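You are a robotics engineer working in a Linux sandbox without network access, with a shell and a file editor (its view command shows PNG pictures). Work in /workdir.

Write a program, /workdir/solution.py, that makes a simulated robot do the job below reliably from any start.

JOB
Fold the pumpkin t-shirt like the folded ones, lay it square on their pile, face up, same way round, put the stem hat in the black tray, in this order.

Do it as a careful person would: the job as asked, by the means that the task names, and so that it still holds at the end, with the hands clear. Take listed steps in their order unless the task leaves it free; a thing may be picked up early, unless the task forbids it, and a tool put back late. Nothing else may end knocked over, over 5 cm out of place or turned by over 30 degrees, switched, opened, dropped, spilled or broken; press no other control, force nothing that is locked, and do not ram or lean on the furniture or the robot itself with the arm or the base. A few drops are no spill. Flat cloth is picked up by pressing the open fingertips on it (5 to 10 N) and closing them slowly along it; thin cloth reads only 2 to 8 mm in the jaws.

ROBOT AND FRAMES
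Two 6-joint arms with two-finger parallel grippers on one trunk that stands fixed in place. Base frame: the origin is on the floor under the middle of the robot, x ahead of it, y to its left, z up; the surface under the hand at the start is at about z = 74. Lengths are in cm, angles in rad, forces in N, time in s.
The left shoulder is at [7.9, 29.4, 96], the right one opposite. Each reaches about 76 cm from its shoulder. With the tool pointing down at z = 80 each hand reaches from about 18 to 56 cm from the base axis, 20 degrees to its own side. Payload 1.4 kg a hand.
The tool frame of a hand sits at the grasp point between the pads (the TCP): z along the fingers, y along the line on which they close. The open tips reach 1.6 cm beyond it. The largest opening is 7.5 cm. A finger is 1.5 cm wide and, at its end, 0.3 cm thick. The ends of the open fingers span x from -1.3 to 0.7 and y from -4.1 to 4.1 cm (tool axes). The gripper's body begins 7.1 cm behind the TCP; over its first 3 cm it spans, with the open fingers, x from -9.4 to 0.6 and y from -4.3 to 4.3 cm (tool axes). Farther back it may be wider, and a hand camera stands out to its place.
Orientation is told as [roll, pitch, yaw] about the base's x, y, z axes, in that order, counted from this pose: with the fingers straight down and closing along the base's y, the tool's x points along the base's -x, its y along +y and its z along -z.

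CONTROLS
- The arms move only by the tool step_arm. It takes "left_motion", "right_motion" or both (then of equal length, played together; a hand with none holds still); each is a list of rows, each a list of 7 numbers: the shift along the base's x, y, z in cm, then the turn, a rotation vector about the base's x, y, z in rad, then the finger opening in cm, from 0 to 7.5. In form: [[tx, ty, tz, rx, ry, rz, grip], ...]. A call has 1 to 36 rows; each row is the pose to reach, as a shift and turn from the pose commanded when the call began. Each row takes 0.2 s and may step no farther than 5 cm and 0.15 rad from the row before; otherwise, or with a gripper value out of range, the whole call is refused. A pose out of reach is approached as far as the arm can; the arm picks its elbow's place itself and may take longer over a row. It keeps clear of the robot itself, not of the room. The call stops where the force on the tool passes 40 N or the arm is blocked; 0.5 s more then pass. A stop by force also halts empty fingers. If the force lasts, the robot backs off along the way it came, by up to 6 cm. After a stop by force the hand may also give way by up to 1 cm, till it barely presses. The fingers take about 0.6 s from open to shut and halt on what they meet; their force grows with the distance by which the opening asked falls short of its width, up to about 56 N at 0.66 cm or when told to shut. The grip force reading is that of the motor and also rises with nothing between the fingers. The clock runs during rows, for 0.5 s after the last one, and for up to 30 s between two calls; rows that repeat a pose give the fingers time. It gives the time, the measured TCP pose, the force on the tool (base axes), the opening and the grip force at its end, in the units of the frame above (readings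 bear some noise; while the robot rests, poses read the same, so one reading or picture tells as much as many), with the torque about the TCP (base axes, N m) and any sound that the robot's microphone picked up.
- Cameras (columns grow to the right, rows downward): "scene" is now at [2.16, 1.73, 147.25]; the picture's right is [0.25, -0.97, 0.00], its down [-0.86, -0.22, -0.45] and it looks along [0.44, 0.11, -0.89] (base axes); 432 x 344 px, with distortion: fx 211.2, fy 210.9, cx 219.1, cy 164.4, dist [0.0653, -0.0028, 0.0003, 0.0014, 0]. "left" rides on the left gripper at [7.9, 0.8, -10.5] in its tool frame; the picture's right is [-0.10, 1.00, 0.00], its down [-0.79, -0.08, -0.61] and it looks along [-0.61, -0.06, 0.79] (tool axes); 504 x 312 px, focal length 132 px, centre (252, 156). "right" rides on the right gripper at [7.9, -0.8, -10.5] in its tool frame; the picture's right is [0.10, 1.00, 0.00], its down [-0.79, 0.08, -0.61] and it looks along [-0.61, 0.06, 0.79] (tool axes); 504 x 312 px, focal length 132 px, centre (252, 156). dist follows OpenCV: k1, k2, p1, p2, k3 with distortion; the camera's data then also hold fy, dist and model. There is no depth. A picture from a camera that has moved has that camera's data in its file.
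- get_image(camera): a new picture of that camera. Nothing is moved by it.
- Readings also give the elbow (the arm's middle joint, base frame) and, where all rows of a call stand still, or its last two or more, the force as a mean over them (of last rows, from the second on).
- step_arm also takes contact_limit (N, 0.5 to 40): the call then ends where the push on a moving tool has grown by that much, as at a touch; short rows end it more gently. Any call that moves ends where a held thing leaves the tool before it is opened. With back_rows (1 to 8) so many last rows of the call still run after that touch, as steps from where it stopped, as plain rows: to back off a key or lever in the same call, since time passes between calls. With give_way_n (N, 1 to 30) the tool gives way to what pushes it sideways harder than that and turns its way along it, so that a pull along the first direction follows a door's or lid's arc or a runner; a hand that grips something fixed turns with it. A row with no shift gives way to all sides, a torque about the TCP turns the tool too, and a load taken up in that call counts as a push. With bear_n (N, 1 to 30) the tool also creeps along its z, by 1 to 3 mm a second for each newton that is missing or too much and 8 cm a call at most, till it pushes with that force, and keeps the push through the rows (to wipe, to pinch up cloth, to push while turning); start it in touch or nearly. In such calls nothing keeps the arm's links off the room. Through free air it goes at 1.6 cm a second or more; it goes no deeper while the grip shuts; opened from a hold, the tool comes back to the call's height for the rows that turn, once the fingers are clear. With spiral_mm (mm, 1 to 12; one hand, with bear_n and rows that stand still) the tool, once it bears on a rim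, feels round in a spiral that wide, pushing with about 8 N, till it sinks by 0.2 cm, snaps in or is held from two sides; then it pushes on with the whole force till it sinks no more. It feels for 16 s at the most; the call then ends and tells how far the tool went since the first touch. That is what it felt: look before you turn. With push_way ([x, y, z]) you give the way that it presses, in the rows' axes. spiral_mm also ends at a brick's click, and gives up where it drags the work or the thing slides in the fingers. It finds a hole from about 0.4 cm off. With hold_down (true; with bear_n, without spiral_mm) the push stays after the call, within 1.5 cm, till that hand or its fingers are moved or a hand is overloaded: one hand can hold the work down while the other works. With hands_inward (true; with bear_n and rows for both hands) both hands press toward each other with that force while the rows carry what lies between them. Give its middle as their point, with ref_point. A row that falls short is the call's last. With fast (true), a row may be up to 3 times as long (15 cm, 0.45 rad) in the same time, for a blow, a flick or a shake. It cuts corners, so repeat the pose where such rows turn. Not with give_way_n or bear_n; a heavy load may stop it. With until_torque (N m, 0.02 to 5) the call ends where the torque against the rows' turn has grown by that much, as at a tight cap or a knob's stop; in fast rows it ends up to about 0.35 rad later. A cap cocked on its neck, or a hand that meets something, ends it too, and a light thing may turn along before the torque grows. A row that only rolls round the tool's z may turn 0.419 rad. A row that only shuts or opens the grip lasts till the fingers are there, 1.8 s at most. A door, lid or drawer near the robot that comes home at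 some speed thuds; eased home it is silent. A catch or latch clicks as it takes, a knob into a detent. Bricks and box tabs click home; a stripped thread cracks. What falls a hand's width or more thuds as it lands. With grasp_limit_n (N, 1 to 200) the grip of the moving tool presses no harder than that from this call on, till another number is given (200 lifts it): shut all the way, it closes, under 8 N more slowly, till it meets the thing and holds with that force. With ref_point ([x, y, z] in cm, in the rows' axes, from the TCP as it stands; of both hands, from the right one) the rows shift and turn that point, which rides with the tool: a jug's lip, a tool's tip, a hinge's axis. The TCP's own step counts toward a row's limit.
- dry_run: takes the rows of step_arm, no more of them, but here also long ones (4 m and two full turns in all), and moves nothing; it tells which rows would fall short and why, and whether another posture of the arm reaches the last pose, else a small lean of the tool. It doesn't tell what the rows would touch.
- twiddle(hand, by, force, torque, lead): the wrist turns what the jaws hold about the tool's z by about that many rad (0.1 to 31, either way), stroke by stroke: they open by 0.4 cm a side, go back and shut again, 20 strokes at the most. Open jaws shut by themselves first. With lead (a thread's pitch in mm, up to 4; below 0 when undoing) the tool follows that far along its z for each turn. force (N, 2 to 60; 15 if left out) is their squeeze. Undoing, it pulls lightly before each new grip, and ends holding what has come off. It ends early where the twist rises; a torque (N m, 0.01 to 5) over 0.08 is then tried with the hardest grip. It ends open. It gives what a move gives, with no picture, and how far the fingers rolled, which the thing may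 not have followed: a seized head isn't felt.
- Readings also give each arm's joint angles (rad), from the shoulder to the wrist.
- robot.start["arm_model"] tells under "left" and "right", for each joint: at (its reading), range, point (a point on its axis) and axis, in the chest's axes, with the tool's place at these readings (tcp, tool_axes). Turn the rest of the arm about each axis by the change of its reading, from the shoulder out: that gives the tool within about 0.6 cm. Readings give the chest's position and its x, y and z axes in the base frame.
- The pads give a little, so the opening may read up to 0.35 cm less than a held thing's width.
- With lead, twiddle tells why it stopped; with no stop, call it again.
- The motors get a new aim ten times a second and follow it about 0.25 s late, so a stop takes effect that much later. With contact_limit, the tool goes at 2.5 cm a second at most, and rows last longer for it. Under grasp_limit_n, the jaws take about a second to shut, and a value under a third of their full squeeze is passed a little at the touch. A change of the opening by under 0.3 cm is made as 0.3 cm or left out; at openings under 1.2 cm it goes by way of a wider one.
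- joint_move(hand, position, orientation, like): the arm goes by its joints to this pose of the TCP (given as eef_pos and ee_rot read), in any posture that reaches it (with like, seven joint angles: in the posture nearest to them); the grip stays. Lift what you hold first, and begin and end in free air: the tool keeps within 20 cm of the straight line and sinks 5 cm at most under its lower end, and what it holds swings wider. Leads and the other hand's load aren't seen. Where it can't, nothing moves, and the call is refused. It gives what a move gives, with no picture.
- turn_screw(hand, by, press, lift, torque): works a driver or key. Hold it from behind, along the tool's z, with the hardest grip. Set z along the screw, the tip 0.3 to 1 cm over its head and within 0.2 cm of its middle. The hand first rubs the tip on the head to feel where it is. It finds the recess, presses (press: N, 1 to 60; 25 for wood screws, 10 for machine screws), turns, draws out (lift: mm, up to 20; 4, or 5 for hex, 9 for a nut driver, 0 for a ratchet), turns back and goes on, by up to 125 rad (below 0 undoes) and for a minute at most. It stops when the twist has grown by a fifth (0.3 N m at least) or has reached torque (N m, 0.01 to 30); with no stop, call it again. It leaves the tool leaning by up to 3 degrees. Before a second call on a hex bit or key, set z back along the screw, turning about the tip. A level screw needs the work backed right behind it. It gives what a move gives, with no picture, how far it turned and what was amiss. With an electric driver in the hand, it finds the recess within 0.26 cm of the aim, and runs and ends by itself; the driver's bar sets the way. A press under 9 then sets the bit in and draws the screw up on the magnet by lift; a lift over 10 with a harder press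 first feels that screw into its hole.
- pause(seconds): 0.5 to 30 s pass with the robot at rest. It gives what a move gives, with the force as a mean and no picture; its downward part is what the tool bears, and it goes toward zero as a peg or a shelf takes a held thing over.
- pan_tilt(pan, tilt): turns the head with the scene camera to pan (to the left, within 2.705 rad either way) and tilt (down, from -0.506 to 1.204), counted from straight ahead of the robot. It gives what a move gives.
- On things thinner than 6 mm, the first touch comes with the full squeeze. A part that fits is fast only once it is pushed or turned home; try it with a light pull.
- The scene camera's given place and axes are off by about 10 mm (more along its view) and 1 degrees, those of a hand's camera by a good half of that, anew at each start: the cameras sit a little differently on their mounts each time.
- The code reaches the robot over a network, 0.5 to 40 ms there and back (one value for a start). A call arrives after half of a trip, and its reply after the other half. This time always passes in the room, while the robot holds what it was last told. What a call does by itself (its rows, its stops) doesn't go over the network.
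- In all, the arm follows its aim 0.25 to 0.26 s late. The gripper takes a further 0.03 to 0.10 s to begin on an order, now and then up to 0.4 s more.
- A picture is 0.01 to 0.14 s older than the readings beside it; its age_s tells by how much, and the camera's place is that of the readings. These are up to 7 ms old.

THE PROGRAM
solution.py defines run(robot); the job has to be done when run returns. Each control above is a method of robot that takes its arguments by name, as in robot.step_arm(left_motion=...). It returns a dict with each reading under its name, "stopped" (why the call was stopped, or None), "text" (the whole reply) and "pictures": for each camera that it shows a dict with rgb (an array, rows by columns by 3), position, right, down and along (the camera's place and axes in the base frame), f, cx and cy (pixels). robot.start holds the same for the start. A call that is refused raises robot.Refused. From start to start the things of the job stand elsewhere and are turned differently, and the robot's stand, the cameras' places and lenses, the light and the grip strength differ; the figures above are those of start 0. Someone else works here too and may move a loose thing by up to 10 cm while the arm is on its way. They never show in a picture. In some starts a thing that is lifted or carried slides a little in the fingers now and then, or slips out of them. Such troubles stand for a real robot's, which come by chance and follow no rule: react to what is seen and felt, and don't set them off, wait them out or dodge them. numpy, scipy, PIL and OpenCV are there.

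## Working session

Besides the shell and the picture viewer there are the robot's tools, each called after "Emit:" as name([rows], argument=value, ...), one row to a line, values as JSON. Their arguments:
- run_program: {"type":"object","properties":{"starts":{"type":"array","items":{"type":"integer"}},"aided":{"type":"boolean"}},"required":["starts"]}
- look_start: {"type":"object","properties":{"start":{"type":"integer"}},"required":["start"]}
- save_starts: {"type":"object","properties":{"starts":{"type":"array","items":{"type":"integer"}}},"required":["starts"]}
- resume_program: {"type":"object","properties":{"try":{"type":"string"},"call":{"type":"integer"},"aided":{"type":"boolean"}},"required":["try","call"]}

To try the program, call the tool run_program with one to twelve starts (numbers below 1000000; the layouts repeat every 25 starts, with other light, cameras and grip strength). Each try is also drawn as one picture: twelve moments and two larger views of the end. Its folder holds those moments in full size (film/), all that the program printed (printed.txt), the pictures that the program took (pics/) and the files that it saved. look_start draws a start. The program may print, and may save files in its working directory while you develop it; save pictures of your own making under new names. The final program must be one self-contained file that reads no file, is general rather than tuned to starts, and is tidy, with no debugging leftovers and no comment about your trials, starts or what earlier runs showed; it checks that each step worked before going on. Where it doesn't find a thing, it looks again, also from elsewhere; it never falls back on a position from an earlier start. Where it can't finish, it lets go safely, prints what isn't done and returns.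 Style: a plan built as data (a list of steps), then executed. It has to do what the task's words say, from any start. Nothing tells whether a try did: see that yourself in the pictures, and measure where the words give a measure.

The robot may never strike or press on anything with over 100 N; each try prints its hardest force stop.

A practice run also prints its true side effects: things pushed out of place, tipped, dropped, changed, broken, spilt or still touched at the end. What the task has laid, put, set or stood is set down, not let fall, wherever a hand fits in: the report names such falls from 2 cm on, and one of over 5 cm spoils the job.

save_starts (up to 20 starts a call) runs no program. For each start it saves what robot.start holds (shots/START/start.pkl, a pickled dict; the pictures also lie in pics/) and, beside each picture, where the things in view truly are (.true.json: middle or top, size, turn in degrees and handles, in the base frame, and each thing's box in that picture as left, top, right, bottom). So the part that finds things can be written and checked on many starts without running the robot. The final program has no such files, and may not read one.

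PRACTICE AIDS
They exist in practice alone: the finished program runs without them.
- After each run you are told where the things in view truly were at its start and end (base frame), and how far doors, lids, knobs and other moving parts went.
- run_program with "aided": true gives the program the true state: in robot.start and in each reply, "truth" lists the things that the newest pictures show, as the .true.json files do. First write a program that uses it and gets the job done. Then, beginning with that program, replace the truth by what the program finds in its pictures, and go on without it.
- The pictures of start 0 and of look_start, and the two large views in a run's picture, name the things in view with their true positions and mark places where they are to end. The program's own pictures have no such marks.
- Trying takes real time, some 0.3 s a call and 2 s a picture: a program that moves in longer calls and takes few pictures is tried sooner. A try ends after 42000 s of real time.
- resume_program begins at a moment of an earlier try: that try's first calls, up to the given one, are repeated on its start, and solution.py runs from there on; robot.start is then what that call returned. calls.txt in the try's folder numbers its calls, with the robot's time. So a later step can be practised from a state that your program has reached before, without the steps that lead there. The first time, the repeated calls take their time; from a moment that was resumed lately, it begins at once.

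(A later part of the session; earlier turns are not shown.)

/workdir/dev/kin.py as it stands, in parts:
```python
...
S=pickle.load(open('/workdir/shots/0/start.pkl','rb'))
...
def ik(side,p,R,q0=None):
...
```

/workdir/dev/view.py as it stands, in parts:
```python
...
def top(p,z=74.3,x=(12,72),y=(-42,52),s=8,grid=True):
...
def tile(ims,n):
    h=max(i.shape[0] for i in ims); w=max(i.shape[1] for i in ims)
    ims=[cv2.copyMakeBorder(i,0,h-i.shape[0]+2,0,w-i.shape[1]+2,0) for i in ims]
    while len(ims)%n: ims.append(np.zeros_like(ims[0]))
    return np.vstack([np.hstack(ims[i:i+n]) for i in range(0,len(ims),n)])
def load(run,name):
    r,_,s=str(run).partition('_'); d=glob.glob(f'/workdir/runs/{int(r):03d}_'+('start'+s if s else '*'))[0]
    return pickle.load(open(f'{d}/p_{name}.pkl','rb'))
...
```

View /workdir/v/o.png

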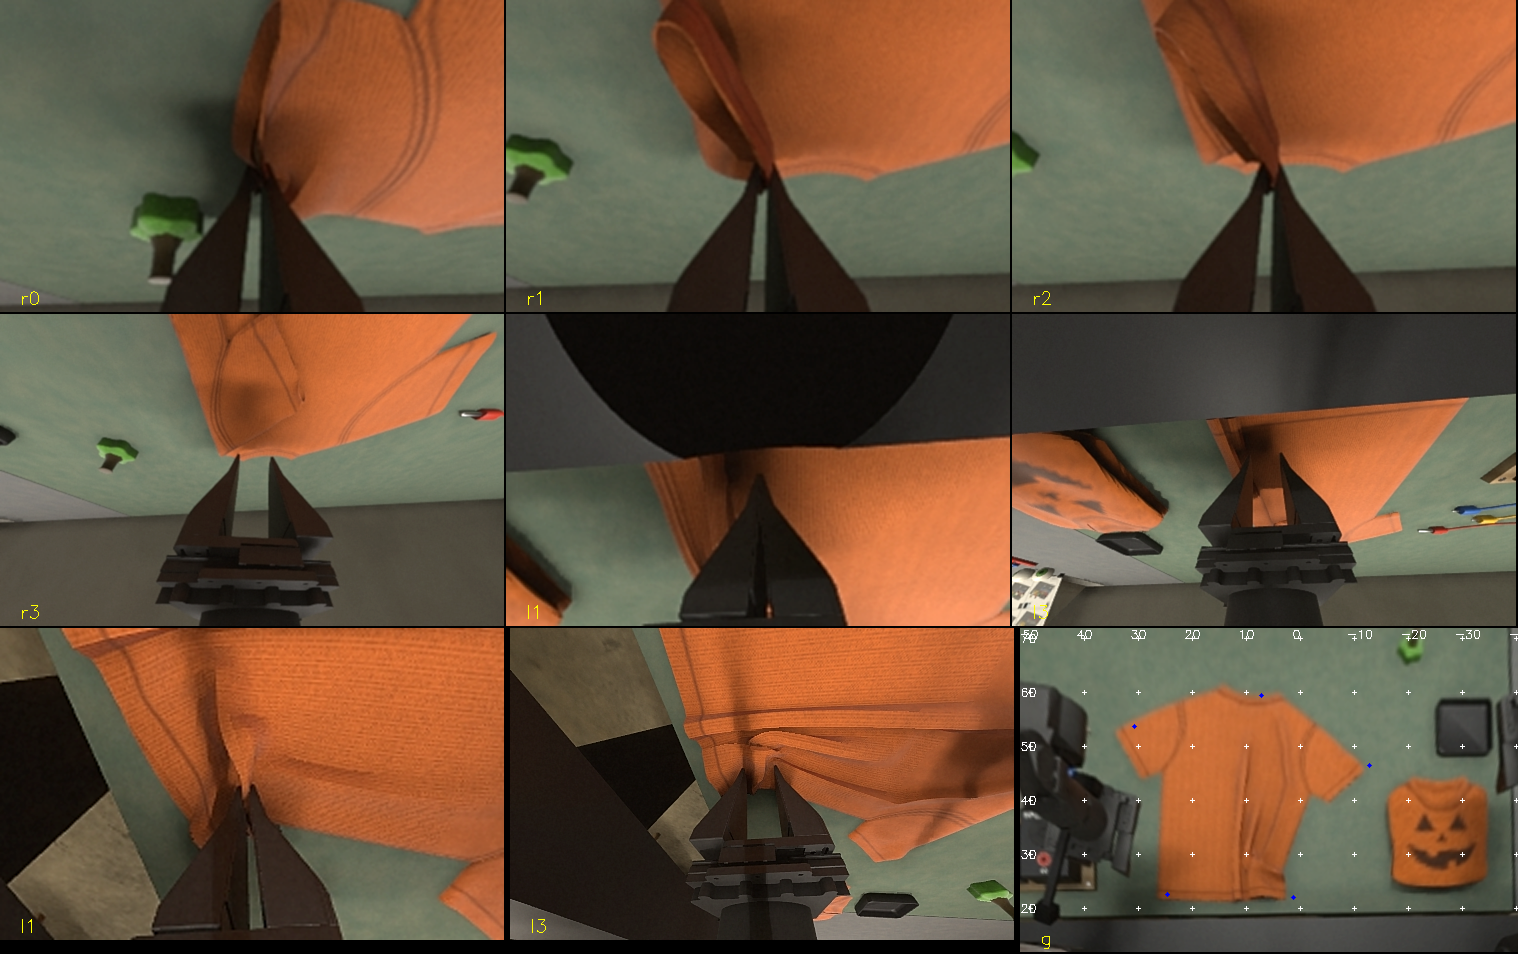

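```bash
cd /workdir/dev
cat > lib1.py <<'EOF'
import numpy as np, cv2, pickle, time, re
from scipy.spatial.transform import Rotation as Rot
R0=np.diag([-1.,1,-1])
HANDS=('left','right')
TIP=np.array([-.3,0,1.6])
LOG=open('log.txt','w')
def log(*a): print(*a,file=LOG,flush=True)
def A(x): return np.array(x,float)
def rot(v): return Rot.from_rotvec(A(v)).as_matrix()
def ori(yaw=0,lean=(0,0)):
    "yaw in degrees; lean: the way the body leans (x,y), its length in degrees"
    return rot(np.radians([-lean[1],lean[0],0]))@rot([0,0,np.radians(yaw)])@R0
def dirv(deg): return A([np.cos(np.radians(deg)),np.sin(np.radians(deg)),0])
UP=A([0,0,1])
class Short(Exception): pass
class Bot:
    "all poses are of the finger tips"
    def __init__(s,robot):
        s.r=robot; s.last=robot.start
        s.grip={h:min(7.5,s.last[h+'_opening']) if s.last[h+'_finger_force']<3 else 0. for h in HANDS}
        s.cmd={h:s.pose(h) for h in HANDS}
    def pose(s,h):
        R=Rot.from_euler('xyz',s.last[h+'_ee_rot']).as_matrix()@R0
        return A(s.last[h+'_eef_pos'])+R@TIP,R
    def note(s,tag,hands):
        l=s.last
        log(f"[{l['time_s']:.1f}] {tag}",'STOP:'+str(l['stopped'])[:90] if l['stopped'] else '')
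        for h in hands: log('    ',h[0],np.round(s.pose(h)[0],2),np.round(np.degrees(l[h+'_ee_rot']),1),'F',l[h+'_force'],'o',l[h+'_opening'],l[h+'_finger_force'],'cmd',np.round(s.cmd[h][0],2))
        for line in l['text'].split('\n'):
            if not re.match(r'(time_s|left_|right_|chest|head|stopped|(left|right) joints allow)',line): log('    !!',line[:200])
    def motion(s,paths):
        m={}
        for h,path in paths.items():
            p0,Q0=s.cmd[h]
            m[h+'_motion']=[[*map(float,p-Q@TIP-p0+Q0@TIP),*map(float,Rot.from_matrix(Q@Q0.T).as_rotvec()),float(g)] for p,Q,g in path]
        return m
    def rows(s,paths,tag='',**kw):
        n=len(next(iter(paths.values())))
        for a in range(0,n,36):
            part={h:p[a:a+36] for h,p in paths.items()}
            s.last=s.r.step_arm(**s.motion(part),**kw)
            short='out of reach' in s.last['text']
            for h,path in part.items():
                p,Q,g=path[-1]; s.grip[h]=g
                if short or s.last['stopped']: s.cmd[h]=s.pose(h)
                elif 'bear_n' in kw: s.cmd[h]=(A([*p[:2],s.pose(h)[0][2]]),Q)
                else: s.cmd[h]=(p,Q)
            s.note(tag,part)
            if short and not kw.get('bear_n'): raise Short(tag)
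            if s.last['stopped']: break
        return s.last
    def path(s,way,step=4.,turn=.13):
        cur={h:(*s.cmd[h],s.grip[h]) for h in way}; paths={h:[] for h in way}
        for i in range(max(len(w) for w in way.values())):
            nxt={h:tuple(c if v is None else (A(v) if k<2 else v) for k,(v,c) in enumerate(zip(w[min(i,len(w)-1)],cur[h]))) for h,w in way.items()}
            rv={h:Rot.from_matrix(nxt[h][1]@cur[h][1].T).as_rotvec() for h in way}
            n=max(1,*[int(np.ceil(max(np.linalg.norm(nxt[h][0]-cur[h][0])/step,np.linalg.norm(rv[h])/turn))) for h in way])
            for h in way:
                for f in np.arange(1,n+1)/n:
                    paths[h].append((cur[h][0]+(nxt[h][0]-cur[h][0])*f,rot(rv[h]*f)@cur[h][1],cur[h][2]+(nxt[h][2]-cur[h][2])*f))
            cur=nxt
        return paths
    def go(s,tag,way,step=4.,turn=.13,**kw): return s.rows(s.path(way,step,turn),tag,**kw)
    def dry(s,way):
        t=s.r.dry_run(**s.motion(way))['text']; return t
    def pic(s,cam,name):
        r=s.r.get_image(camera=cam); p=r['pictures'][cam]
        pickle.dump((p,{k:v for k,v in r.items() if k!='pictures'},{k:v for k,v in s.last.items() if k!='pictures'}),open(f'p_{name}.pkl','wb'))
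        for t in r.get('truth',[]) or []:
            if t.get('name')=='pumpkin t-shirt': s.shirt=t; log('  pic',name,[c for c in t['own_corners']],t['neck'],'top',t['top_z'],t['lies_open'])
        return r
    def settle(s,goal):
        s.go('settle',{h:[(s.cmd[h][0]+(A(t)-s.pose(h)[0])*.9,None,None)] for h,t in goal.items()})
    def pinch(s,spec,force=6,n=5):
        "spec: hand -> shift while closing"
        s.rows({h:[(*s.cmd[h],s.grip[h])]*6 for h in spec},'press',bear_n=force,push_way=[0,0,-1])
        paths={}
        for h,sh in spec.items():
            p,R=s.cmd[h]; g=s.grip[h]
            paths[h]=[(p+A(sh)*min(1,k/n),R,g*(1-min(1,k/n))) for k in range(1,n+3)]
        s.rows(paths,'pinch',bear_n=force,push_way=[0,0,-1])
PARK={'left':[([24,50,98],ori(45,(-12,-12)),4)],'right':[([24,-45,98],ori(-30,(-12,10)),4)]}
def truth(r,name): return [x for x in r['truth'] if x['name']==name][0]
class Frame:
    "u from the hem toward the collar, v to the shirt's left"
    def __init__(s,o,deg): s.o=A([o[0],o[1],74]); s.deg=deg; s.u=dirv(deg); s.v=dirv(deg+90)
    def __call__(s,u,v,z=0): return s.o+u*s.u+v*s.v+z*UP
def fit_frame(sh,use=(0,1,2,3,4)):
    M=A([[0,-15.05],[0,15.05],[30.6,23],[30.6,-23],[38.5,0]])[list(use)]; P=A(sh['own_corners']+[sh['neck']])[list(use),:2]
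    m=(M-M.mean(0))@[1,1j]; p=(P-P.mean(0))@[1,1j]; a=np.angle((p*m.conj()).sum())
    o=P.mean(0)@[1,1j]-M.mean(0)@[1,1j]*np.exp(1j*a)
    return Frame([o.real,o.imag],np.degrees(a))
def centred(c,deg): return Frame(A([c[0],c[1],0])-19*dirv(deg),deg)
def slide(b,S,T,hold,n=14,z=1.0,tag='slide'):
    "hold: hand -> (u,v); rigid motion from frame S to frame T"
    way={h:[] for h in hold}; start={h:b.cmd[h][1] for h in hold}
    for f in np.arange(0,n+1)/n:
        F=centred(S(19,0)*(1-f)+T(19,0)*f,S.deg*(1-f)+T.deg*f)
        for h,(u,v) in hold.items(): way[h].append((F(u,v,z),rot([0,0,np.radians(F.deg-S.deg)])@start[h],0))
    b.go(tag,way)
def let_go(b,hands,op=3.5,up=8,away=(0,0,0)):
    b.go('open',{h:[(None,None,op),(None,None,op),(b.cmd[h][0]+UP*up+away,None,op)] for h in hands},step=3)
EOF
cat > e3.py <<'EOF'
def turn(b,robot):
    sh=truth(robot.start,'pumpkin t-shirt'); S=fit_frame(sh); tray=truth(robot.start,'black tray')['centre']
    hold={'left':(29.5,18.5),'right':(5.5,-11.5)}
    R={'left':ori(S.deg+0),'right':ori(S.deg+60)}
    b.go('over',{h:[(S(*hold[h],14),R[h],4.),(S(*hold[h],1.0),R[h],4.)] for h in hold})
    b.pinch({h:[.2,0,0] for h in hold})
    b.pic('left','l0'); b.pic('right','r0')
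    T=centred([45,tray[1]+42],90)
    slide(b,S,T,hold)
    b.pic('left','l1'); b.pic('right','r1')
    let_go(b,HANDS,up=14)
    b.go('park',PARK)
    robot.pan_tilt(pan=0.15,tilt=1.05)
    b.pic('scene','g')
def run(robot):
    b=Bot(robot)
    try: turn(b,robot)
    except Short as e: print('short',e)
EOF
cat lib1.py e3.py > ../solution.py
```

```text
(no output)
```

Emit:
run_program(starts=[0], aided=true)

```text
start 0: the program ran to its end; ended at 11 s after 6 calls; force stops 0; side effects: cs tee is still touched; picture: runs/005_start0/film.png
truly, at the start (base frame, cm): pumpkin t-shirt middle [39.7, 18.5, 74.2], its own corners (two of the hem, then the upper outer ends) [[19.2, 3.4, 74.2], [19.2, 33.6, 74.3], [49.8, 41.5, 74.3], [49.8, -4.5, 74.3]], the middle of its top edge [57.7, 18.5, 74.2], 100% lying open; stem hat middle [62.2, -5.8, 76.3], turned 137.0 degrees; tray top [47.7, -21.5, 74.4], turned -90.0 degrees; folded pumpkin t-shirt middle [28.5, -16.6, 77.0], turned -89.0 degrees; folded pumpkin t-shirt middle [29.2, -17.2, 75.0], turned -91.0 degrees; black tray middle [47.7, -21.5, 74.9], turned -90.0 degrees; blue plug middle [40.2, 49.6, 74.7], turned 90.0 degrees; red plug middle [48.2, 49.3, 74.7], turned 90.0 degrees; yellow plug middle [44.2, 56.6, 74.7], turned 90.0 degrees
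truly, at the end (base frame, cm): pumpkin t-shirt middle [42.4, 19.1, 74.5], its own corners (two of the hem, then the upper outer ends) [[49.9, -2.5, 74.6], [22.8, 9.3, 74.5], [31.4, 38.2, 74.7], [63.1, 11.5, 74.2]], the middle of its top edge [51.1, 32.7, 74.2], 85% lying open; stem hat middle [62.2, -5.8, 76.3], turned 137.0 degrees; blue plug middle [40.2, 49.6, 74.7], turned 90.0 degrees; red plug middle [48.2, 49.3, 74.7], turned 90.0 degrees; yellow plug middle [44.2, 56.6, 74.7], turned 90.0 degrees; black tray middle [47.7, -21.5, 74.9], turned -90.0 degrees; folded pumpkin t-shirt middle [29.2, -17.2, 75.0], turned -91.0 degrees; folded pumpkin t-shirt middle [28.5, -16.6, 77.0], turned -89.0 degrees
short slide
```

```bash
cd /workdir/dev; cat ../runs/005_start0/log.txt; python3 view.py 5 3 l0 r0 l1 r1 g:t g
```

```text
[3.2] over 
     l [49.24 37.04 75.52] [ 0.6 -0.6  0.2] F [0.6, -0.1, 0.7] o 4.0 0.1 cmd [48.7 37.  75. ]
     r [24.68  7.53 75.64] [ 0.1 -0.7 59.9] F [0.9, 1.0, -0.4] o 4.0 0.0 cmd [24.7  7.  75. ]
[4.9] press 
     l [49.27 36.98 74.14] [ 0.6 -0.7  0.1] F [-0.5, -0.4, 1.6] o 4.0 0.0 cmd [48.7  37.   74.14]
     r [24.71  7.6  74.78] [ 0.1 -0.7 59.9] F [-1.3, -0.3, 4.8] o 4.0 0.8 cmd [24.7   7.   74.78]
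[7.8] pinch 
     l [49.22 36.85 74.03] [ 0.2 -0.6  0. ] F [-1.7, -0.5, 6.7] o 0.31 55.2 cmd [48.9  37.   74.03]
     r [24.9   7.7  74.73] [ 0.5 -1.  59.9] F [-0.6, -0.9, 6.9] o 0.32 56.0 cmd [24.9   7.   74.73]
  pic l0 [[20.8, 2.9, 74.6], [19.3, 32.4, 74.3], [50.2, 38.6, 74.8], [48.0, -3.0, 74.2]] [56.5, 19.8, 74.2] top 76.0 0.96
  pic r0 [[20.8, 2.9, 74.6], [19.3, 32.4, 74.3], [50.2, 38.6, 74.8], [48.0, -3.0, 74.2]] [56.5, 19.8, 74.2] top 76.0 0.96
[10.8] slide 
     l [32.75 37.   74.3 ] [-5.2 -3.1 70.8] F [1.5, 2.4, 11.3] o 0.29 56.1 cmd [32.75 37.   74.3 ]
     r [47.78  3.44 74.43] [ -1.4  -0.4 123.8] F [-1.6, 0.0, 4.6] o 0.32 56.2 cmd [47.78  3.44 74.43]
    !! right hand out of reach, approached as far as the arm can: row 12 (row 12: the arm can't take that pose from this posture; short by 2.5 cm and 0.105 rad)Traceback (most recent call last):
  File "/workdir/dev/view.py", line 32, in <module>
    name,*o=n.split(':'); p,r,_=load(run,name)
                                ~~~~^^^^^^^^^^
  File "/workdir/dev/view.py", line 27, in load
    return pickle.load(open(f'{d}/p_{name}.pkl','rb'))
                       ~~~~^^^^^^^^^^^^^^^^^^^^^^^^^^
FileNotFoundError: [Errno 2] No such file or directory: '/workdir/runs/005_start0/p_l1.pkl'
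```

View /workdir/v/o.png

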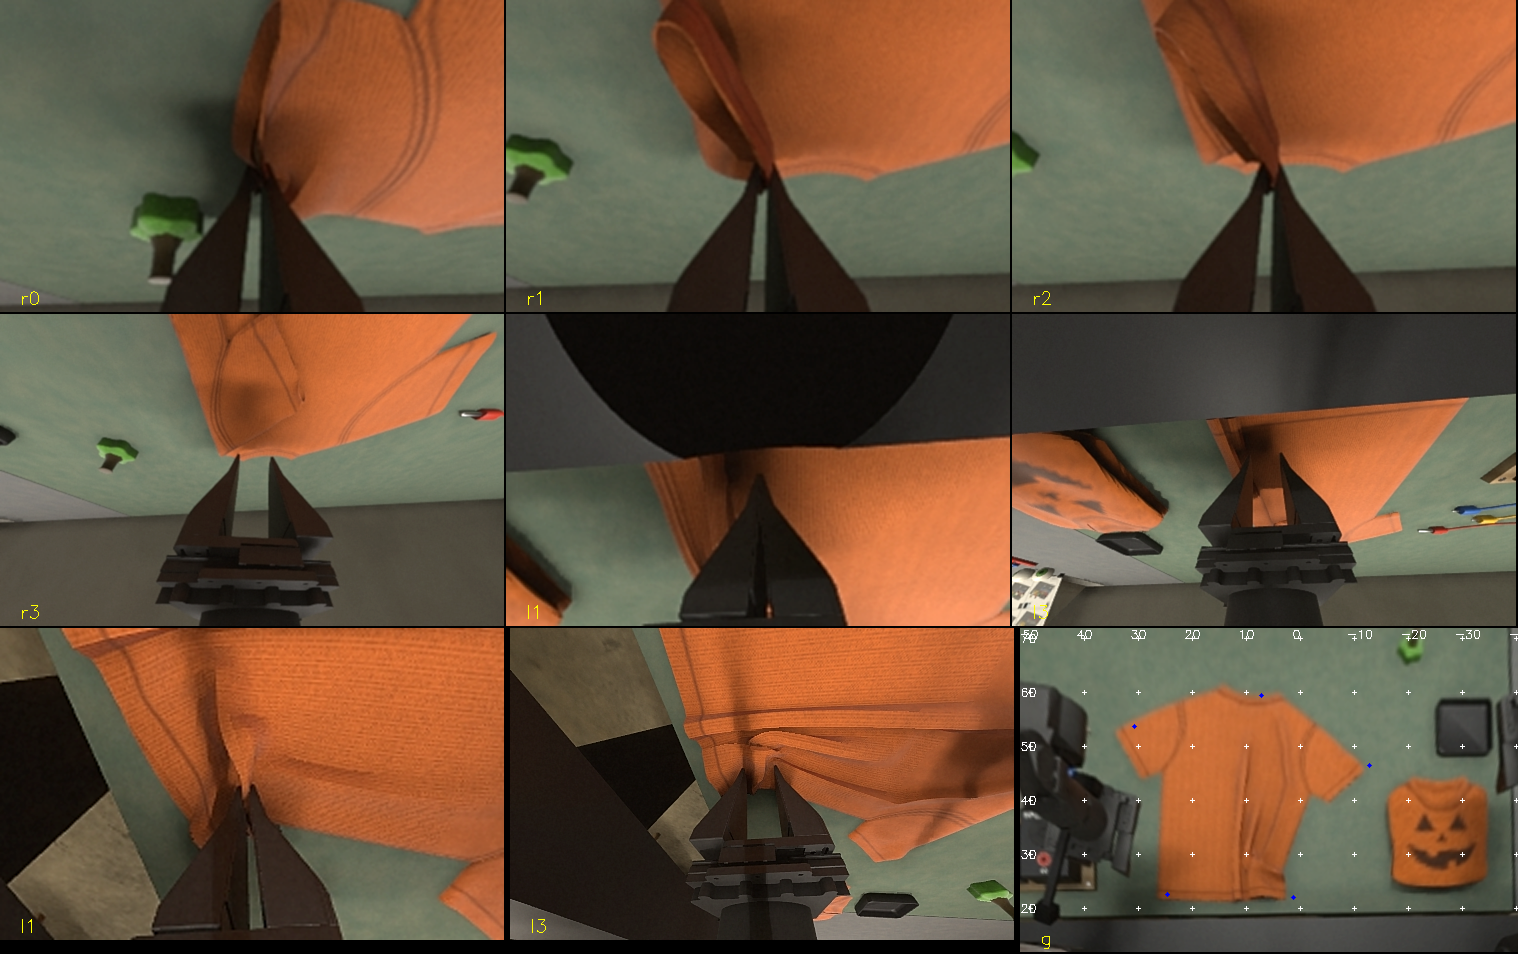

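```bash
cd /workdir/dev; python3 -c "
from view import *
f=cv2.imread('/workdir/runs/005_start0/film.png')[600:]
a=tile([cv2.convertScaleAbs(load(5,n)[0]['rgb'][:,:,::-1].copy(),alpha=1.3) for n in ('l0','r0')],2)
cv2.imwrite('/workdir/v/o.png',np.vstack([f,cv2.copyMakeBorder(a,0,0,0,f.shape[1]-a.shape[1],0)]))"
```

```text
(no output)
```

View /workdir/v/o.png

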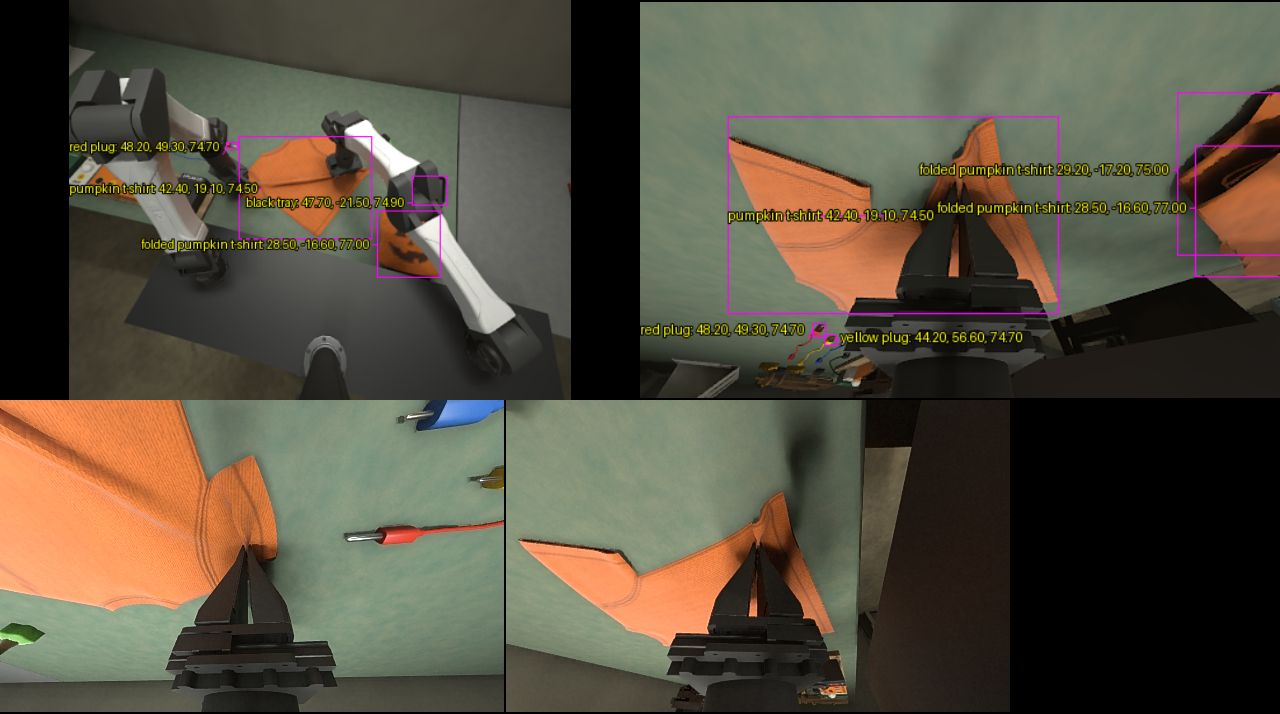

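```bash
cd /workdir/dev && cat >> lib1.py <<'EOF'
SHOULDER={'left':A([6,30,96]),'right':A([6,-30,96])}
def joints(h,tip,R):
    "-> slack of reach in cm, wrist pitch, wrist swing, wrist roll (rad)"
    w=A(tip)-R@TIP+R@A([-4.24,0,-16.75])-SHOULDER[h]
    r=A([w[0],w[1],0]); rho=np.linalg.norm(r); r/=rho; t=np.cross(UP,r)
    z=R[:,2]; swing=np.arcsin(z@t); d=z-(z@t)*t; d/=np.linalg.norm(d)
    p=A([rho-2,w[2]])-7.35*A([d@r,d[2]]); L=np.linalg.norm(p); a,c=26.4,25.2
    fore=np.arctan2(p[1],p[0])-np.arccos(np.clip((L*L+c*c-a*a)/(2*L*c),-1,1))
    pitch=fore-np.arctan2(d[2],d@r)
    n=np.cross(t,d); roll=np.arctan2(-R[:,0]@np.cross(n,z)*-1,-R[:,0]@n*-1)
    return a+c-L,pitch,swing,roll
def reaching(h,tip,yaw,toward=None,least=0,slack=1.2):
    "least lean (toward the shoulder, or along the given way) that reaches"
    d=(SHOULDER[h]-tip)[:2] if toward is None else A(toward)[:2]; d=d/np.linalg.norm(d)
    for l in np.arange(least,75,1.):
        R=ori(yaw,d*l); j=joints(h,tip,R)
        if j[0]>slack and j[1]<1.48: return R
    raise Short('unreachable %s %s'%(h,tip))
EOF
cat > t.py <<'EOF'
exec(open('lib1.py').read())
import kin
for h,tip,yaw,lean in [('left',[49,37,74],0,(0,0)),('right',[47.8,3.4,74.4],124,(0,0)),('right',[40,10,80],60,(-10,-20)),('left',[35,10,95],-90,(-10,20))]:
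    R=ori(yaw,lean); q,e=kin.ik(h,A(tip)-R@TIP,R); print(np.round(joints(h,tip,R),2),np.round(q,2),round(e,2))
EOF
python3 t.py
cat > e3.py <<'EOF'
def turn(b,robot):
    sh=truth(robot.start,'pumpkin t-shirt'); S=fit_frame(sh); tray=truth(robot.start,'black tray')['centre']
    hold={'left':(31,13),'right':(5,-10)} if tray[1]<-20 else {'left':(29,8),'right':(6,-6)}
    T=centred([45,tray[1]+42],90)
    yaw={'left':(0,30),'right':(65,65)}
    def at(f,z,spread=0):
        F=centred(S(19,0)*(1-f)+T(19,0)*f,S.deg*(1-f)+T.deg*f); out={}
        d=F(*hold['left'])-F(*hold['right']); d/=np.linalg.norm(d)
        for h in HANDS:
            p=F(*hold[h],0)+d*spread*(1 if h=='left' else -1)
            out[h]=(A([p[0],p[1],z[h]]),reaching(h,p,yaw[h][0]*(1-f)+yaw[h][1]*f,least=0),0.)
        return out
    b.go('over',{h:[at(0,{k:88 for k in HANDS})[h],at(0,{k:75.2 for k in HANDS})[h]] for h in HANDS})
    b.rows({h:[(*b.cmd[h],0)]*6 for h in HANDS},'press',bear_n=4,push_way=[0,0,-1])
    z={h:b.cmd[h][0][2] for h in HANDS}
    b.go('slide',{h:[at(f,z,.7*f)[h] for f in np.arange(1,25)/24] for h in HANDS},bear_n=4,push_way=[0,0,-1])
    b.pic('left','l1'); b.pic('right','r1')
    b.go('up',{h:[(b.cmd[h][0]+UP*3,None,0)] for h in HANDS})
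    b.go('park',PARK)
    robot.pan_tilt(pan=0.15,tilt=1.05)
    b.pic('scene','g')
def run(robot):
    b=Bot(robot)
    try: turn(b,robot)
    except Short as e: print('short',e)
EOF
cat lib1.py e3.py > ../solution.py
```

```text
[ 5.99  1.15  0.   -0.15] [-0.15  1.02  0.    1.2   0.92  1.57 -0.15] 0.0
[-0.53  1.65  0.    1.42] [ 0.75  1.49  0.    0.24  1.4   1.57 -1.42] 0.34
[6.04 0.9  0.1  0.18] [ 0.85  0.9   0.    1.21  0.66  1.47 -0.18] 0.0
[15.59  1.14 -0.19 -0.94] [ 0.6   0.06  0.    1.84  0.9   1.39 -0.94] 0.0
```

Emit:
run_program(starts=[0,7], aided=true)

```text
start 0: the program ran to its end; ended at 16 s after 9 calls; force stops 0; side effects: none; picture: runs/006_start0/film.png
truly, at the start (base frame, cm): pumpkin t-shirt middle [39.7, 18.5, 74.2], its own corners (two of the hem, then the upper outer ends) [[19.2, 3.4, 74.2], [19.2, 33.6, 74.3], [49.8, 41.5, 74.3], [49.8, -4.5, 74.3]], the middle of its top edge [57.7, 18.5, 74.2], 100% lying open; stem hat middle [62.2, -5.8, 76.3], turned 137.0 degrees; tray top [47.7, -21.5, 74.4], turned -90.0 degrees; folded pumpkin t-shirt middle [28.5, -16.6, 77.0], turned -89.0 degrees; folded pumpkin t-shirt middle [29.2, -17.2, 75.0], turned -91.0 degrees; black tray middle [47.7, -21.5, 74.9], turned -90.0 degrees; blue plug middle [40.2, 49.6, 74.7], turned 90.0 degrees; red plug middle [48.2, 49.3, 74.7], turned 90.0 degrees; yellow plug middle [44.2, 56.6, 74.7], turned 90.0 degrees
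truly, at the end (base frame, cm): pumpkin t-shirt middle [44.1, 19.5, 74.4], its own corners (two of the hem, then the upper outer ends) [[57.4, -0.4, 74.2], [29.1, 3.2, 74.2], [23.7, 33.9, 74.3], [65.9, 19.9, 74.2]], the middle of its top edge [47.4, 35.6, 74.2], 89% lying open; stem hat middle [62.2, -5.8, 76.3], turned 137.0 degrees; tray top [47.7, -21.5, 74.4], turned -90.0 degrees; blue plug middle [40.2, 49.6, 74.7], turned 90.0 degrees; yellow plug middle [44.2, 56.6, 74.7], turned 90.0 degrees; red plug middle [48.2, 49.3, 74.7], turned 90.0 degrees; black plug middle [36.2, 70.3, 74.7], turned 90.0 degrees; folded pumpkin t-shirt middle [28.5, -16.6, 77.0], turned -89.0 degrees; folded pumpkin t-shirt middle [29.2, -17.2, 75.0], turned -91.0 degrees; black tray middle [47.7, -21.5, 74.9], turned -90.0 degrees; red tie bar middle [55.7, -63.8, 75.2], turned 0.0 degrees; black lead middle [35.5, 84.6, 74.6]

start 7: the program ran to its end; ended at 2 s after 1 calls; force stops 0; side effects: none; picture: runs/006_start7/film.png
truly, at the start (base frame, cm): pumpkin t-shirt middle [39.7, 23.5, 74.2], its own corners (two of the hem, then the upper outer ends) [[19.2, 8.4, 74.2], [19.2, 38.6, 74.3], [49.8, 46.5, 74.3], [49.8, 0.5, 74.3]], the middle of its top edge [57.7, 23.5, 74.2], 100% lying open; stem hat middle [52.7, -5.8, 76.3], turned -72.0 degrees; tray top [47.7, -16.5, 74.4], turned -90.0 degrees; folded pumpkin t-shirt middle [28.2, -11.6, 77.0], turned -87.0 degrees; folded pumpkin t-shirt middle [28.9, -12.2, 75.0], turned -89.0 degrees; black tray middle [47.7, -16.5, 74.9], turned -90.0 degrees; blue plug middle [40.2, 54.6, 74.7], turned 90.0 degrees; red plug middle [48.2, 54.3, 74.7], turned 90.0 degrees
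truly, at the end (base frame, cm): pumpkin t-shirt middle [39.7, 23.5, 74.2], its own corners (two of the hem, then the upper outer ends) [[19.2, 8.4, 74.2], [19.2, 38.6, 74.3], [49.8, 46.5, 74.3], [49.8, 0.5, 74.3]], the middle of its top edge [57.7, 23.5, 74.2], 100% lying open; stem hat middle [52.7, -5.8, 76.3], turned -72.0 degrees; tray top [47.7, -16.5, 74.4], turned -90.0 degrees; red plug middle [48.2, 54.3, 74.7], turned 90.0 degrees; folded pumpkin t-shirt middle [28.2, -11.6, 77.0], turned -87.0 degrees; blue plug middle [40.2, 54.6, 74.7], turned 90.0 degrees; folded pumpkin t-shirt middle [28.9, -12.2, 75.0], turned -89.0 degrees; yellow plug middle [44.2, 61.6, 74.7], turned 90.0 degrees; black tray middle [47.7, -16.5, 74.9], turned -90.0 degrees
short over
```

```bash
cd /workdir/dev; cat ../runs/006_start*/log.txt; cat > mv.py <<'EOF'
# mv.py cols run/name[:t|:z] ...
from view import *
ims=[]
for n in sys.argv[2:]:
    run,n=n.split('/')
    for m in n.split(','):
        name,*o=m.split(':')
        try: p,r,_=load(run,name)
        except Exception as e: print('missing',run,name); continue
        if o and o[0]=='t':
            im=top(p,z=float(o[1]) if len(o)>1 else 74.3,s=5.4,x=(14,72))
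            for t in r.get('truth',[]):
                if t['name']=='pumpkin t-shirt':
                    for c in t['own_corners']+[t['neck']]: cv2.circle(im,(int((52-c[1])*5.4),int((72-c[0])*5.4)),2,(255,0,0),-1)
        elif o and o[0]=='z': im=cv2.resize(p['rgb'][60:216,126:378,::-1],None,fx=2,fy=2,interpolation=cv2.INTER_CUBIC)
        else: im=np.ascontiguousarray(p['rgb'][:,:,::-1])
        im=cv2.convertScaleAbs(im,alpha=1.2)
        cv2.putText(im,run+'/'+name,(20,im.shape[0]-8),0,.5,(0,255,255),1); ims.append(im)
cv2.imwrite('/workdir/v/o.png',tile(ims,int(sys.argv[1])) if ims else np.zeros((20,20,3),'u1'))
EOF
python3 mv.py 3 6_0/l1,r1,g:t 6_7/l1,r1,g:t
```

```text
[3.1] over 
     l [50.75 31.39 75.72] [ 0.4 -0.9  0.1] F [0.2, -0.1, 0.6] o 0.0 43.5 cmd [50.2 31.5 75.2]
     r [24.2   9.03 75.97] [ 0.1 -0.8 64.9] F [0.0, -0.6, 0.4] o 0.0 39.3 cmd [24.2  8.5 75.2]
[4.9] press 
     l [50.78 31.42 74.15] [ 0.4 -0.9  0.1] F [0.7, -0.4, 1.0] o 0.0 43.0 cmd [50.2  31.5  74.15]
     r [24.18  9.08 74.79] [ 0.1 -0.7 65. ] F [-0.5, 0.4, 3.5] o 0.0 39.5 cmd [24.2   8.5  74.79]
[10.3] slide 
     l [33.56 33.33 74.16] [-1.1 -3.2 30.1] F [2.7, 2.3, 8.2] o 0.0 42.2 cmd [31.54 33.02 74.16]
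     r [55.77  6.86 74.83] [-15.2 -25.9  68.6] F [-3.5, -2.0, 4.1] o 0.0 39.2 cmd [55.46  5.98 74.83]
  pic l1 [[59.1, 1.2, 74.4], [29.3, 3.3, 74.4], [25.2, 35.8, 74.4], [65.9, 19.9, 74.2]] [47.2, 35.4, 74.2] top 76.7 0.87
  pic r1 [[59.1, 1.2, 74.4], [29.3, 3.3, 74.4], [25.2, 35.8, 74.4], [65.9, 19.9, 74.2]] [47.2, 35.4, 74.2] top 76.7 0.87
[11.1] up 
     l [31.67 32.97 76.17] [ 0.2  0.3 30.1] F [1.2, 0.3, -0.8] o 0.0 43.2 cmd [31.54 33.02 77.16]
     r [55.19  6.22 75.2 ] [-13.9 -24.   68. ] F [1.1, 1.1, -0.5] o 0.0 39.4 cmd [55.46  5.98 77.83]
[15.3] park 
     l [24.13 49.81 96.8 ] [  0.3 -16.5  45.1] F [0.7, 0.0, -0.7] o 4.03 0.0 cmd [24. 50. 98.]
     r [ 23.95 -44.82  95.74] [ -3.1 -15.2 -29.7] F [0.2, -0.2, -0.9] o 4.07 0.0 cmd [ 24. -45.  98.]
  pic g [[57.4, -0.4, 74.2], [29.1, 3.2, 74.2], [23.7, 33.9, 74.3], [65.9, 19.9, 74.2]] [47.4, 35.6, 74.2] top 76.6 0.89
[2.4] over 
     l [48.41 31.29 88.12] [-0.1 -0.4  0.1] F [-4.1, 0.7, -0.4] o 0.0 43.8 cmd [48.41 31.29 88.12]
     r [27.1  18.01 89.89] [  2.2 -15.   58.1] F [-2.1, -2.2, -1.1] o 0.0 44.1 cmd [27.1  18.01 89.89]
    !! right hand out of reach, approached as far as the arm can: row 9 (row 9: joint 4 at its end (1 is at the shoulder); short by 2.8 cm and 0.105 rad)
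missing 6_7 l1
missing 6_7 r1
missing 6_7 g
```

View /workdir/v/o.png

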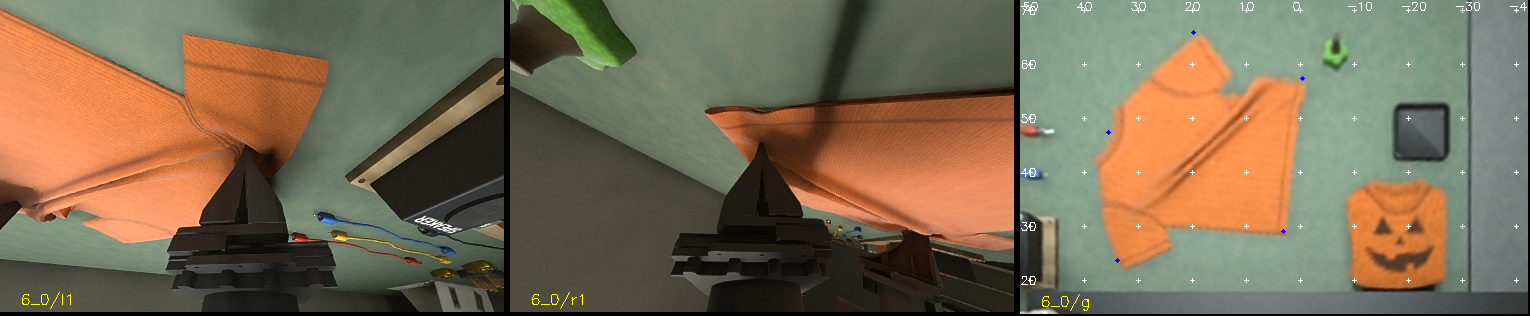

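```bash
cd /workdir/dev
python3 - <<'EOF'
from view import *
p,r,_=load(3,'a'); s=10
im=top(p,x=(10,70),y=(-16,36),s=s,grid=False).astype(float)
o=(im[...,2]-im[...,1])/(im.sum(2)+1)
m=(o>0.11).astype('u1')
c=max(cv2.findContours(m,0,1)[0],key=cv2.contourArea)
P=cv2.approxPolyDP(c,3.5,True)[:,0]
X=70-P[:,1]/s; Y=36-P[:,0]/s
print(np.round(np.c_[X-X.min(),Y-(Y.max()+Y.min())/2],1).tolist(), X.min())
EOF
```

```text
[[32.2, -23.1], [36.1, -15.8], [40.5, -4.8], [39.1, 0.2], [39.2, 2.5], [40.2, 5.4], [34.3, 17.1], [30.1, 23.5], [28.8, 23.5], [22.3, 19.1], [21.9, 18.0], [22.8, 15.5], [22.2, 14.9], [0.5, 14.1], [0.0, 12.0], [1.2, -15.9], [23.6, -15.4], [24.1, -15.9], [23.2, -18.5], [23.6, -19.5], [30.6, -23.5]] 18.700000000000003
```

```bash
cd /workdir/dev && cat >> lib1.py <<'EOF'
def unit(v): v=A(v); return v/np.linalg.norm(v)
def heading(v): return np.degrees(np.arctan2(v[1],v[0]))
def resync(b,h): b.cmd[h]=b.pose(h)
def edge_pinch(b,h,edge,inward,R,d,name,out=1.2,force=5):
    "edge: point on the cloth's edge; the inner finger goes d inside it, the outer one `out` outside"
    op=d+out; c=edge+inward*(d-out)/2
    b.go('over',{h:[(c+UP*10-R[:,2]*2,R,op),(c+UP*1.6,R,op)]})
    b.settle({h:c+UP*1.2})
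    b.rows({h:[(*b.cmd[h],op)]*6},'press',bear_n=force,push_way=[0,0,-1])
    b.pic(h,name+'0')
    p=b.cmd[h][0]; n=5
    b.rows({h:[(p+inward*op/2*min(1,k/n),R,op*(1-min(1,k/n))) for k in range(1,n+3)]},'pinch',bear_n=force,push_way=[0,0,-1])
    z=b.pose(h)[0][2]
    b.go('ease',{h:[(b.cmd[h][0]+UP*2+inward*.3,None,0)]*2})
    resync(b,h); b.pic(h,name+'1')
    return z
def arc(b,h,end,R1,height,name,n=10):
    p0,Ra=b.cmd[h]; rv=Rot.from_matrix(R1@Ra.T).as_rotvec(); way=[]
    for t in np.linspace(0,np.pi,n+1)[1:]:
        f=(1-np.cos(t))/2; way.append((p0+(end-p0)*f+UP*height*np.sin(t),rot(rv*t/np.pi)@Ra,0))
    b.go('arc',{h:way+[way[-1]]},step=2)
    b.pic(h,name+'2')
def mirror(p,a,c):
    e=unit(c-a); r=p-a; return a+2*(r@e)*e-r
def look(b,name):
    b.go('park',{h:[(b.cmd[h][0]*[1,1,0]+UP*max(88,b.cmd[h][0][2])+[2,0,0],None,None)]+PARK[h] for h in HANDS},step=4.8,turn=.145)
    for h in HANDS: resync(b,h)
    b.pic('scene',name)
EOF
cat > e4.py <<'EOF'
def hem_fold(b,S,s,h,d,name,v0=8.):
    edge=S(2.2,s*15.05); inward=-s*S.v
    lean=np.clip((26.5-edge[0])*4.5,0,33)
    R=ori(S.deg,S.u[:2]*lean)
    z=edge_pinch(b,h,edge,inward,R,d,name)
    held=edge+inward*d
    end=mirror(held,S(0,s*v0),S(22.7,s*14.5)); end[2]=z+2.2
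    arc(b,h,end,rot(-s*S.u*np.radians(-25))@R,2.5,name)
    b.go('open',{h:[(None,None,3),(b.cmd[h][0]+inward*1.5+UP,None,3),(b.cmd[h][0]+inward*2+UP*8,None,3)]},step=2)
    b.pic(h,name+'3')
def sleeve_fold(b,S,s,h,d,name,tipgrip=False):
    if tipgrip: edge=S(29.3,s*22.4); inward=-s*S.v
    else: edge=S(27,s*21.2); inward=unit(.45*S.u-s*.89*S.v)
    yaw=heading(-s*inward)-90
    R=reaching(h,edge,yaw,toward=-dirv(yaw))
    z=edge_pinch(b,h,edge,inward,R,d,name)
    held=edge+inward*d
    end=mirror(held,S(0,s*8.5),S(38,s*9))+s*S.v*1.5; end[2]=z+3.5
    yaw1=2*S.deg-yaw
    try: R1=reaching(h,end,yaw1,toward=-s*S.v,least=20) if h=='left' and s<0 else reaching(h,end,yaw1)
    except Short: R1=reaching(h,end,yaw1)
    arc(b,h,end,R1,6,name,n=12)
    b.go('open',{h:[(None,None,3.5),(b.cmd[h][0]-s*S.v*1+UP,None,3.5),(b.cmd[h][0]-R1[:,2]*8+UP*2,reaching(h,b.cmd[h][0]-R1[:,2]*8+UP*2,yaw1),3.5)]},step=2)
    b.pic(h,name+'3')
def main(b,robot):
    robot.pan_tilt(pan=0.15,tilt=1.05)
    sh=truth(robot.start,'pumpkin t-shirt'); S=fit_frame(sh); near=S.o[1]<15
    b.go('park',{'right':PARK['right']})
    hem_fold(b,S,1,'left',2.3 if near else 3.0,'a'); look(b,'A')
    sleeve_fold(b,fit_frame(b.shirt,(0,2,3,4)),1,'left',2.5,'b'); look(b,'B')
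    hem_fold(b,fit_frame(b.shirt,(0,3,4)),-1,'right' if near else 'left',1.8 if near else 2.5,'c'); look(b,'C')
    sleeve_fold(b,fit_frame(b.shirt,(3,4)),-1,'right' if near else 'left',2.5,'d',tipgrip=near); look(b,'D')
def run(robot):
    b=Bot(robot)
    try: main(b,robot)
    except Short as e: print('short',e)
EOF
cat lib1.py e4.py > ../solution.py
```

```text
(no output)
```

Emit:
run_program(starts=[4,7], aided=true)

```text
start 4: the program ran to its end; ended at 16 s after 14 calls; force stops 0; side effects: none; picture: runs/007_start4/film.png
truly, at the start (base frame, cm): pumpkin t-shirt middle [40.0, 9.7, 74.2], its own corners (two of the hem, then the upper outer ends) [[19.6, -5.5, 74.2], [19.4, 24.6, 74.2], [49.9, 32.8, 74.3], [50.2, -13.2, 74.3]], the middle of its top edge [58.0, 9.8, 74.2], 100% lying open; stem hat middle [55.1, -15.7, 76.3], turned -140.0 degrees; tray top [47.7, -31.5, 74.4], turned -90.0 degrees; folded pumpkin t-shirt middle [28.1, -23.9, 77.0], turned -92.0 degrees; folded pumpkin t-shirt middle [28.7, -24.6, 75.0], turned -94.0 degrees; black tray middle [47.7, -31.5, 74.9], turned -90.0 degrees; blue plug middle [40.2, 39.6, 74.7], turned 90.0 degrees; red plug middle [48.2, 39.3, 74.7], turned 90.0 degrees; yellow plug middle [44.2, 46.6, 74.7], turned 90.0 degrees
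truly, at the end (base frame, cm): pumpkin t-shirt middle [39.3, 9.8, 74.3], its own corners (two of the hem, then the upper outer ends) [[19.0, -5.1, 74.2], [23.2, 12.6, 75.8], [48.2, 33.0, 74.1], [49.7, -12.7, 74.3]], the middle of its top edge [57.3, 10.4, 74.2], 99% lying open; stem hat middle [55.1, -15.7, 76.3], turned -140.0 degrees; tray top [47.7, -31.5, 74.4], turned -90.0 degrees; folded pumpkin t-shirt middle [28.1, -23.9, 77.0], turned -92.0 degrees; folded pumpkin t-shirt middle [28.7, -24.6, 75.0], turned -94.0 degrees; blue plug middle [40.2, 39.6, 74.7], turned 90.0 degrees; black tray middle [47.7, -31.5, 74.9], turned -90.0 degrees; red plug middle [48.2, 39.3, 74.7], turned 90.0 degrees; yellow plug middle [44.2, 46.6, 74.7], turned 90.0 degrees
short park

start 7: the program ran to its end; ended at 69 s after 54 calls; force stops 0; side effects: none; picture: runs/007_start7/film.png
truly, at the start (base frame, cm): pumpkin t-shirt middle [39.7, 23.5, 74.2], its own corners (two of the hem, then the upper outer ends) [[19.2, 8.4, 74.2], [19.2, 38.6, 74.3], [49.8, 46.5, 74.3], [49.8, 0.5, 74.3]], the middle of its top edge [57.7, 23.5, 74.2], 100% lying open; stem hat middle [52.7, -5.8, 76.3], turned -72.0 degrees; tray top [47.7, -16.5, 74.4], turned -90.0 degrees; folded pumpkin t-shirt middle [28.2, -11.6, 77.0], turned -87.0 degrees; folded pumpkin t-shirt middle [28.9, -12.2, 75.0], turned -89.0 degrees; black tray middle [47.7, -16.5, 74.9], turned -90.0 degrees; blue plug middle [40.2, 54.6, 74.7], turned 90.0 degrees; red plug middle [48.2, 54.3, 74.7], turned 90.0 degrees
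truly, at the end (base frame, cm): pumpkin t-shirt middle [37.9, 23.7, 75.0], its own corners (two of the hem, then the upper outer ends) [[22.5, 22.6, 75.9], [23.4, 23.3, 74.9], [48.1, 24.9, 75.7], [49.4, 24.9, 77.3]], the middle of its top edge [55.3, 23.2, 74.2], 48% lying open; stem hat middle [52.7, -5.8, 76.3], turned -72.0 degrees; tray top [47.7, -16.5, 74.4], turned -90.0 degrees; blue plug middle [40.2, 54.6, 74.7], turned 90.0 degrees; yellow plug middle [44.2, 61.6, 74.7], turned 90.0 degrees; red plug middle [48.2, 54.3, 74.7], turned 90.0 degrees; black plug middle [36.2, 75.3, 74.7], turned 90.0 degrees; folded pumpkin t-shirt middle [28.2, -11.6, 77.0], turned -87.0 degrees; folded pumpkin t-shirt middle [28.9, -12.2, 75.0], turned -89.0 degrees; red tie bar middle [55.7, -58.8, 75.2], turned 0.0 degrees; black tray middle [47.7, -16.5, 74.9], turned -90.0 degrees
```

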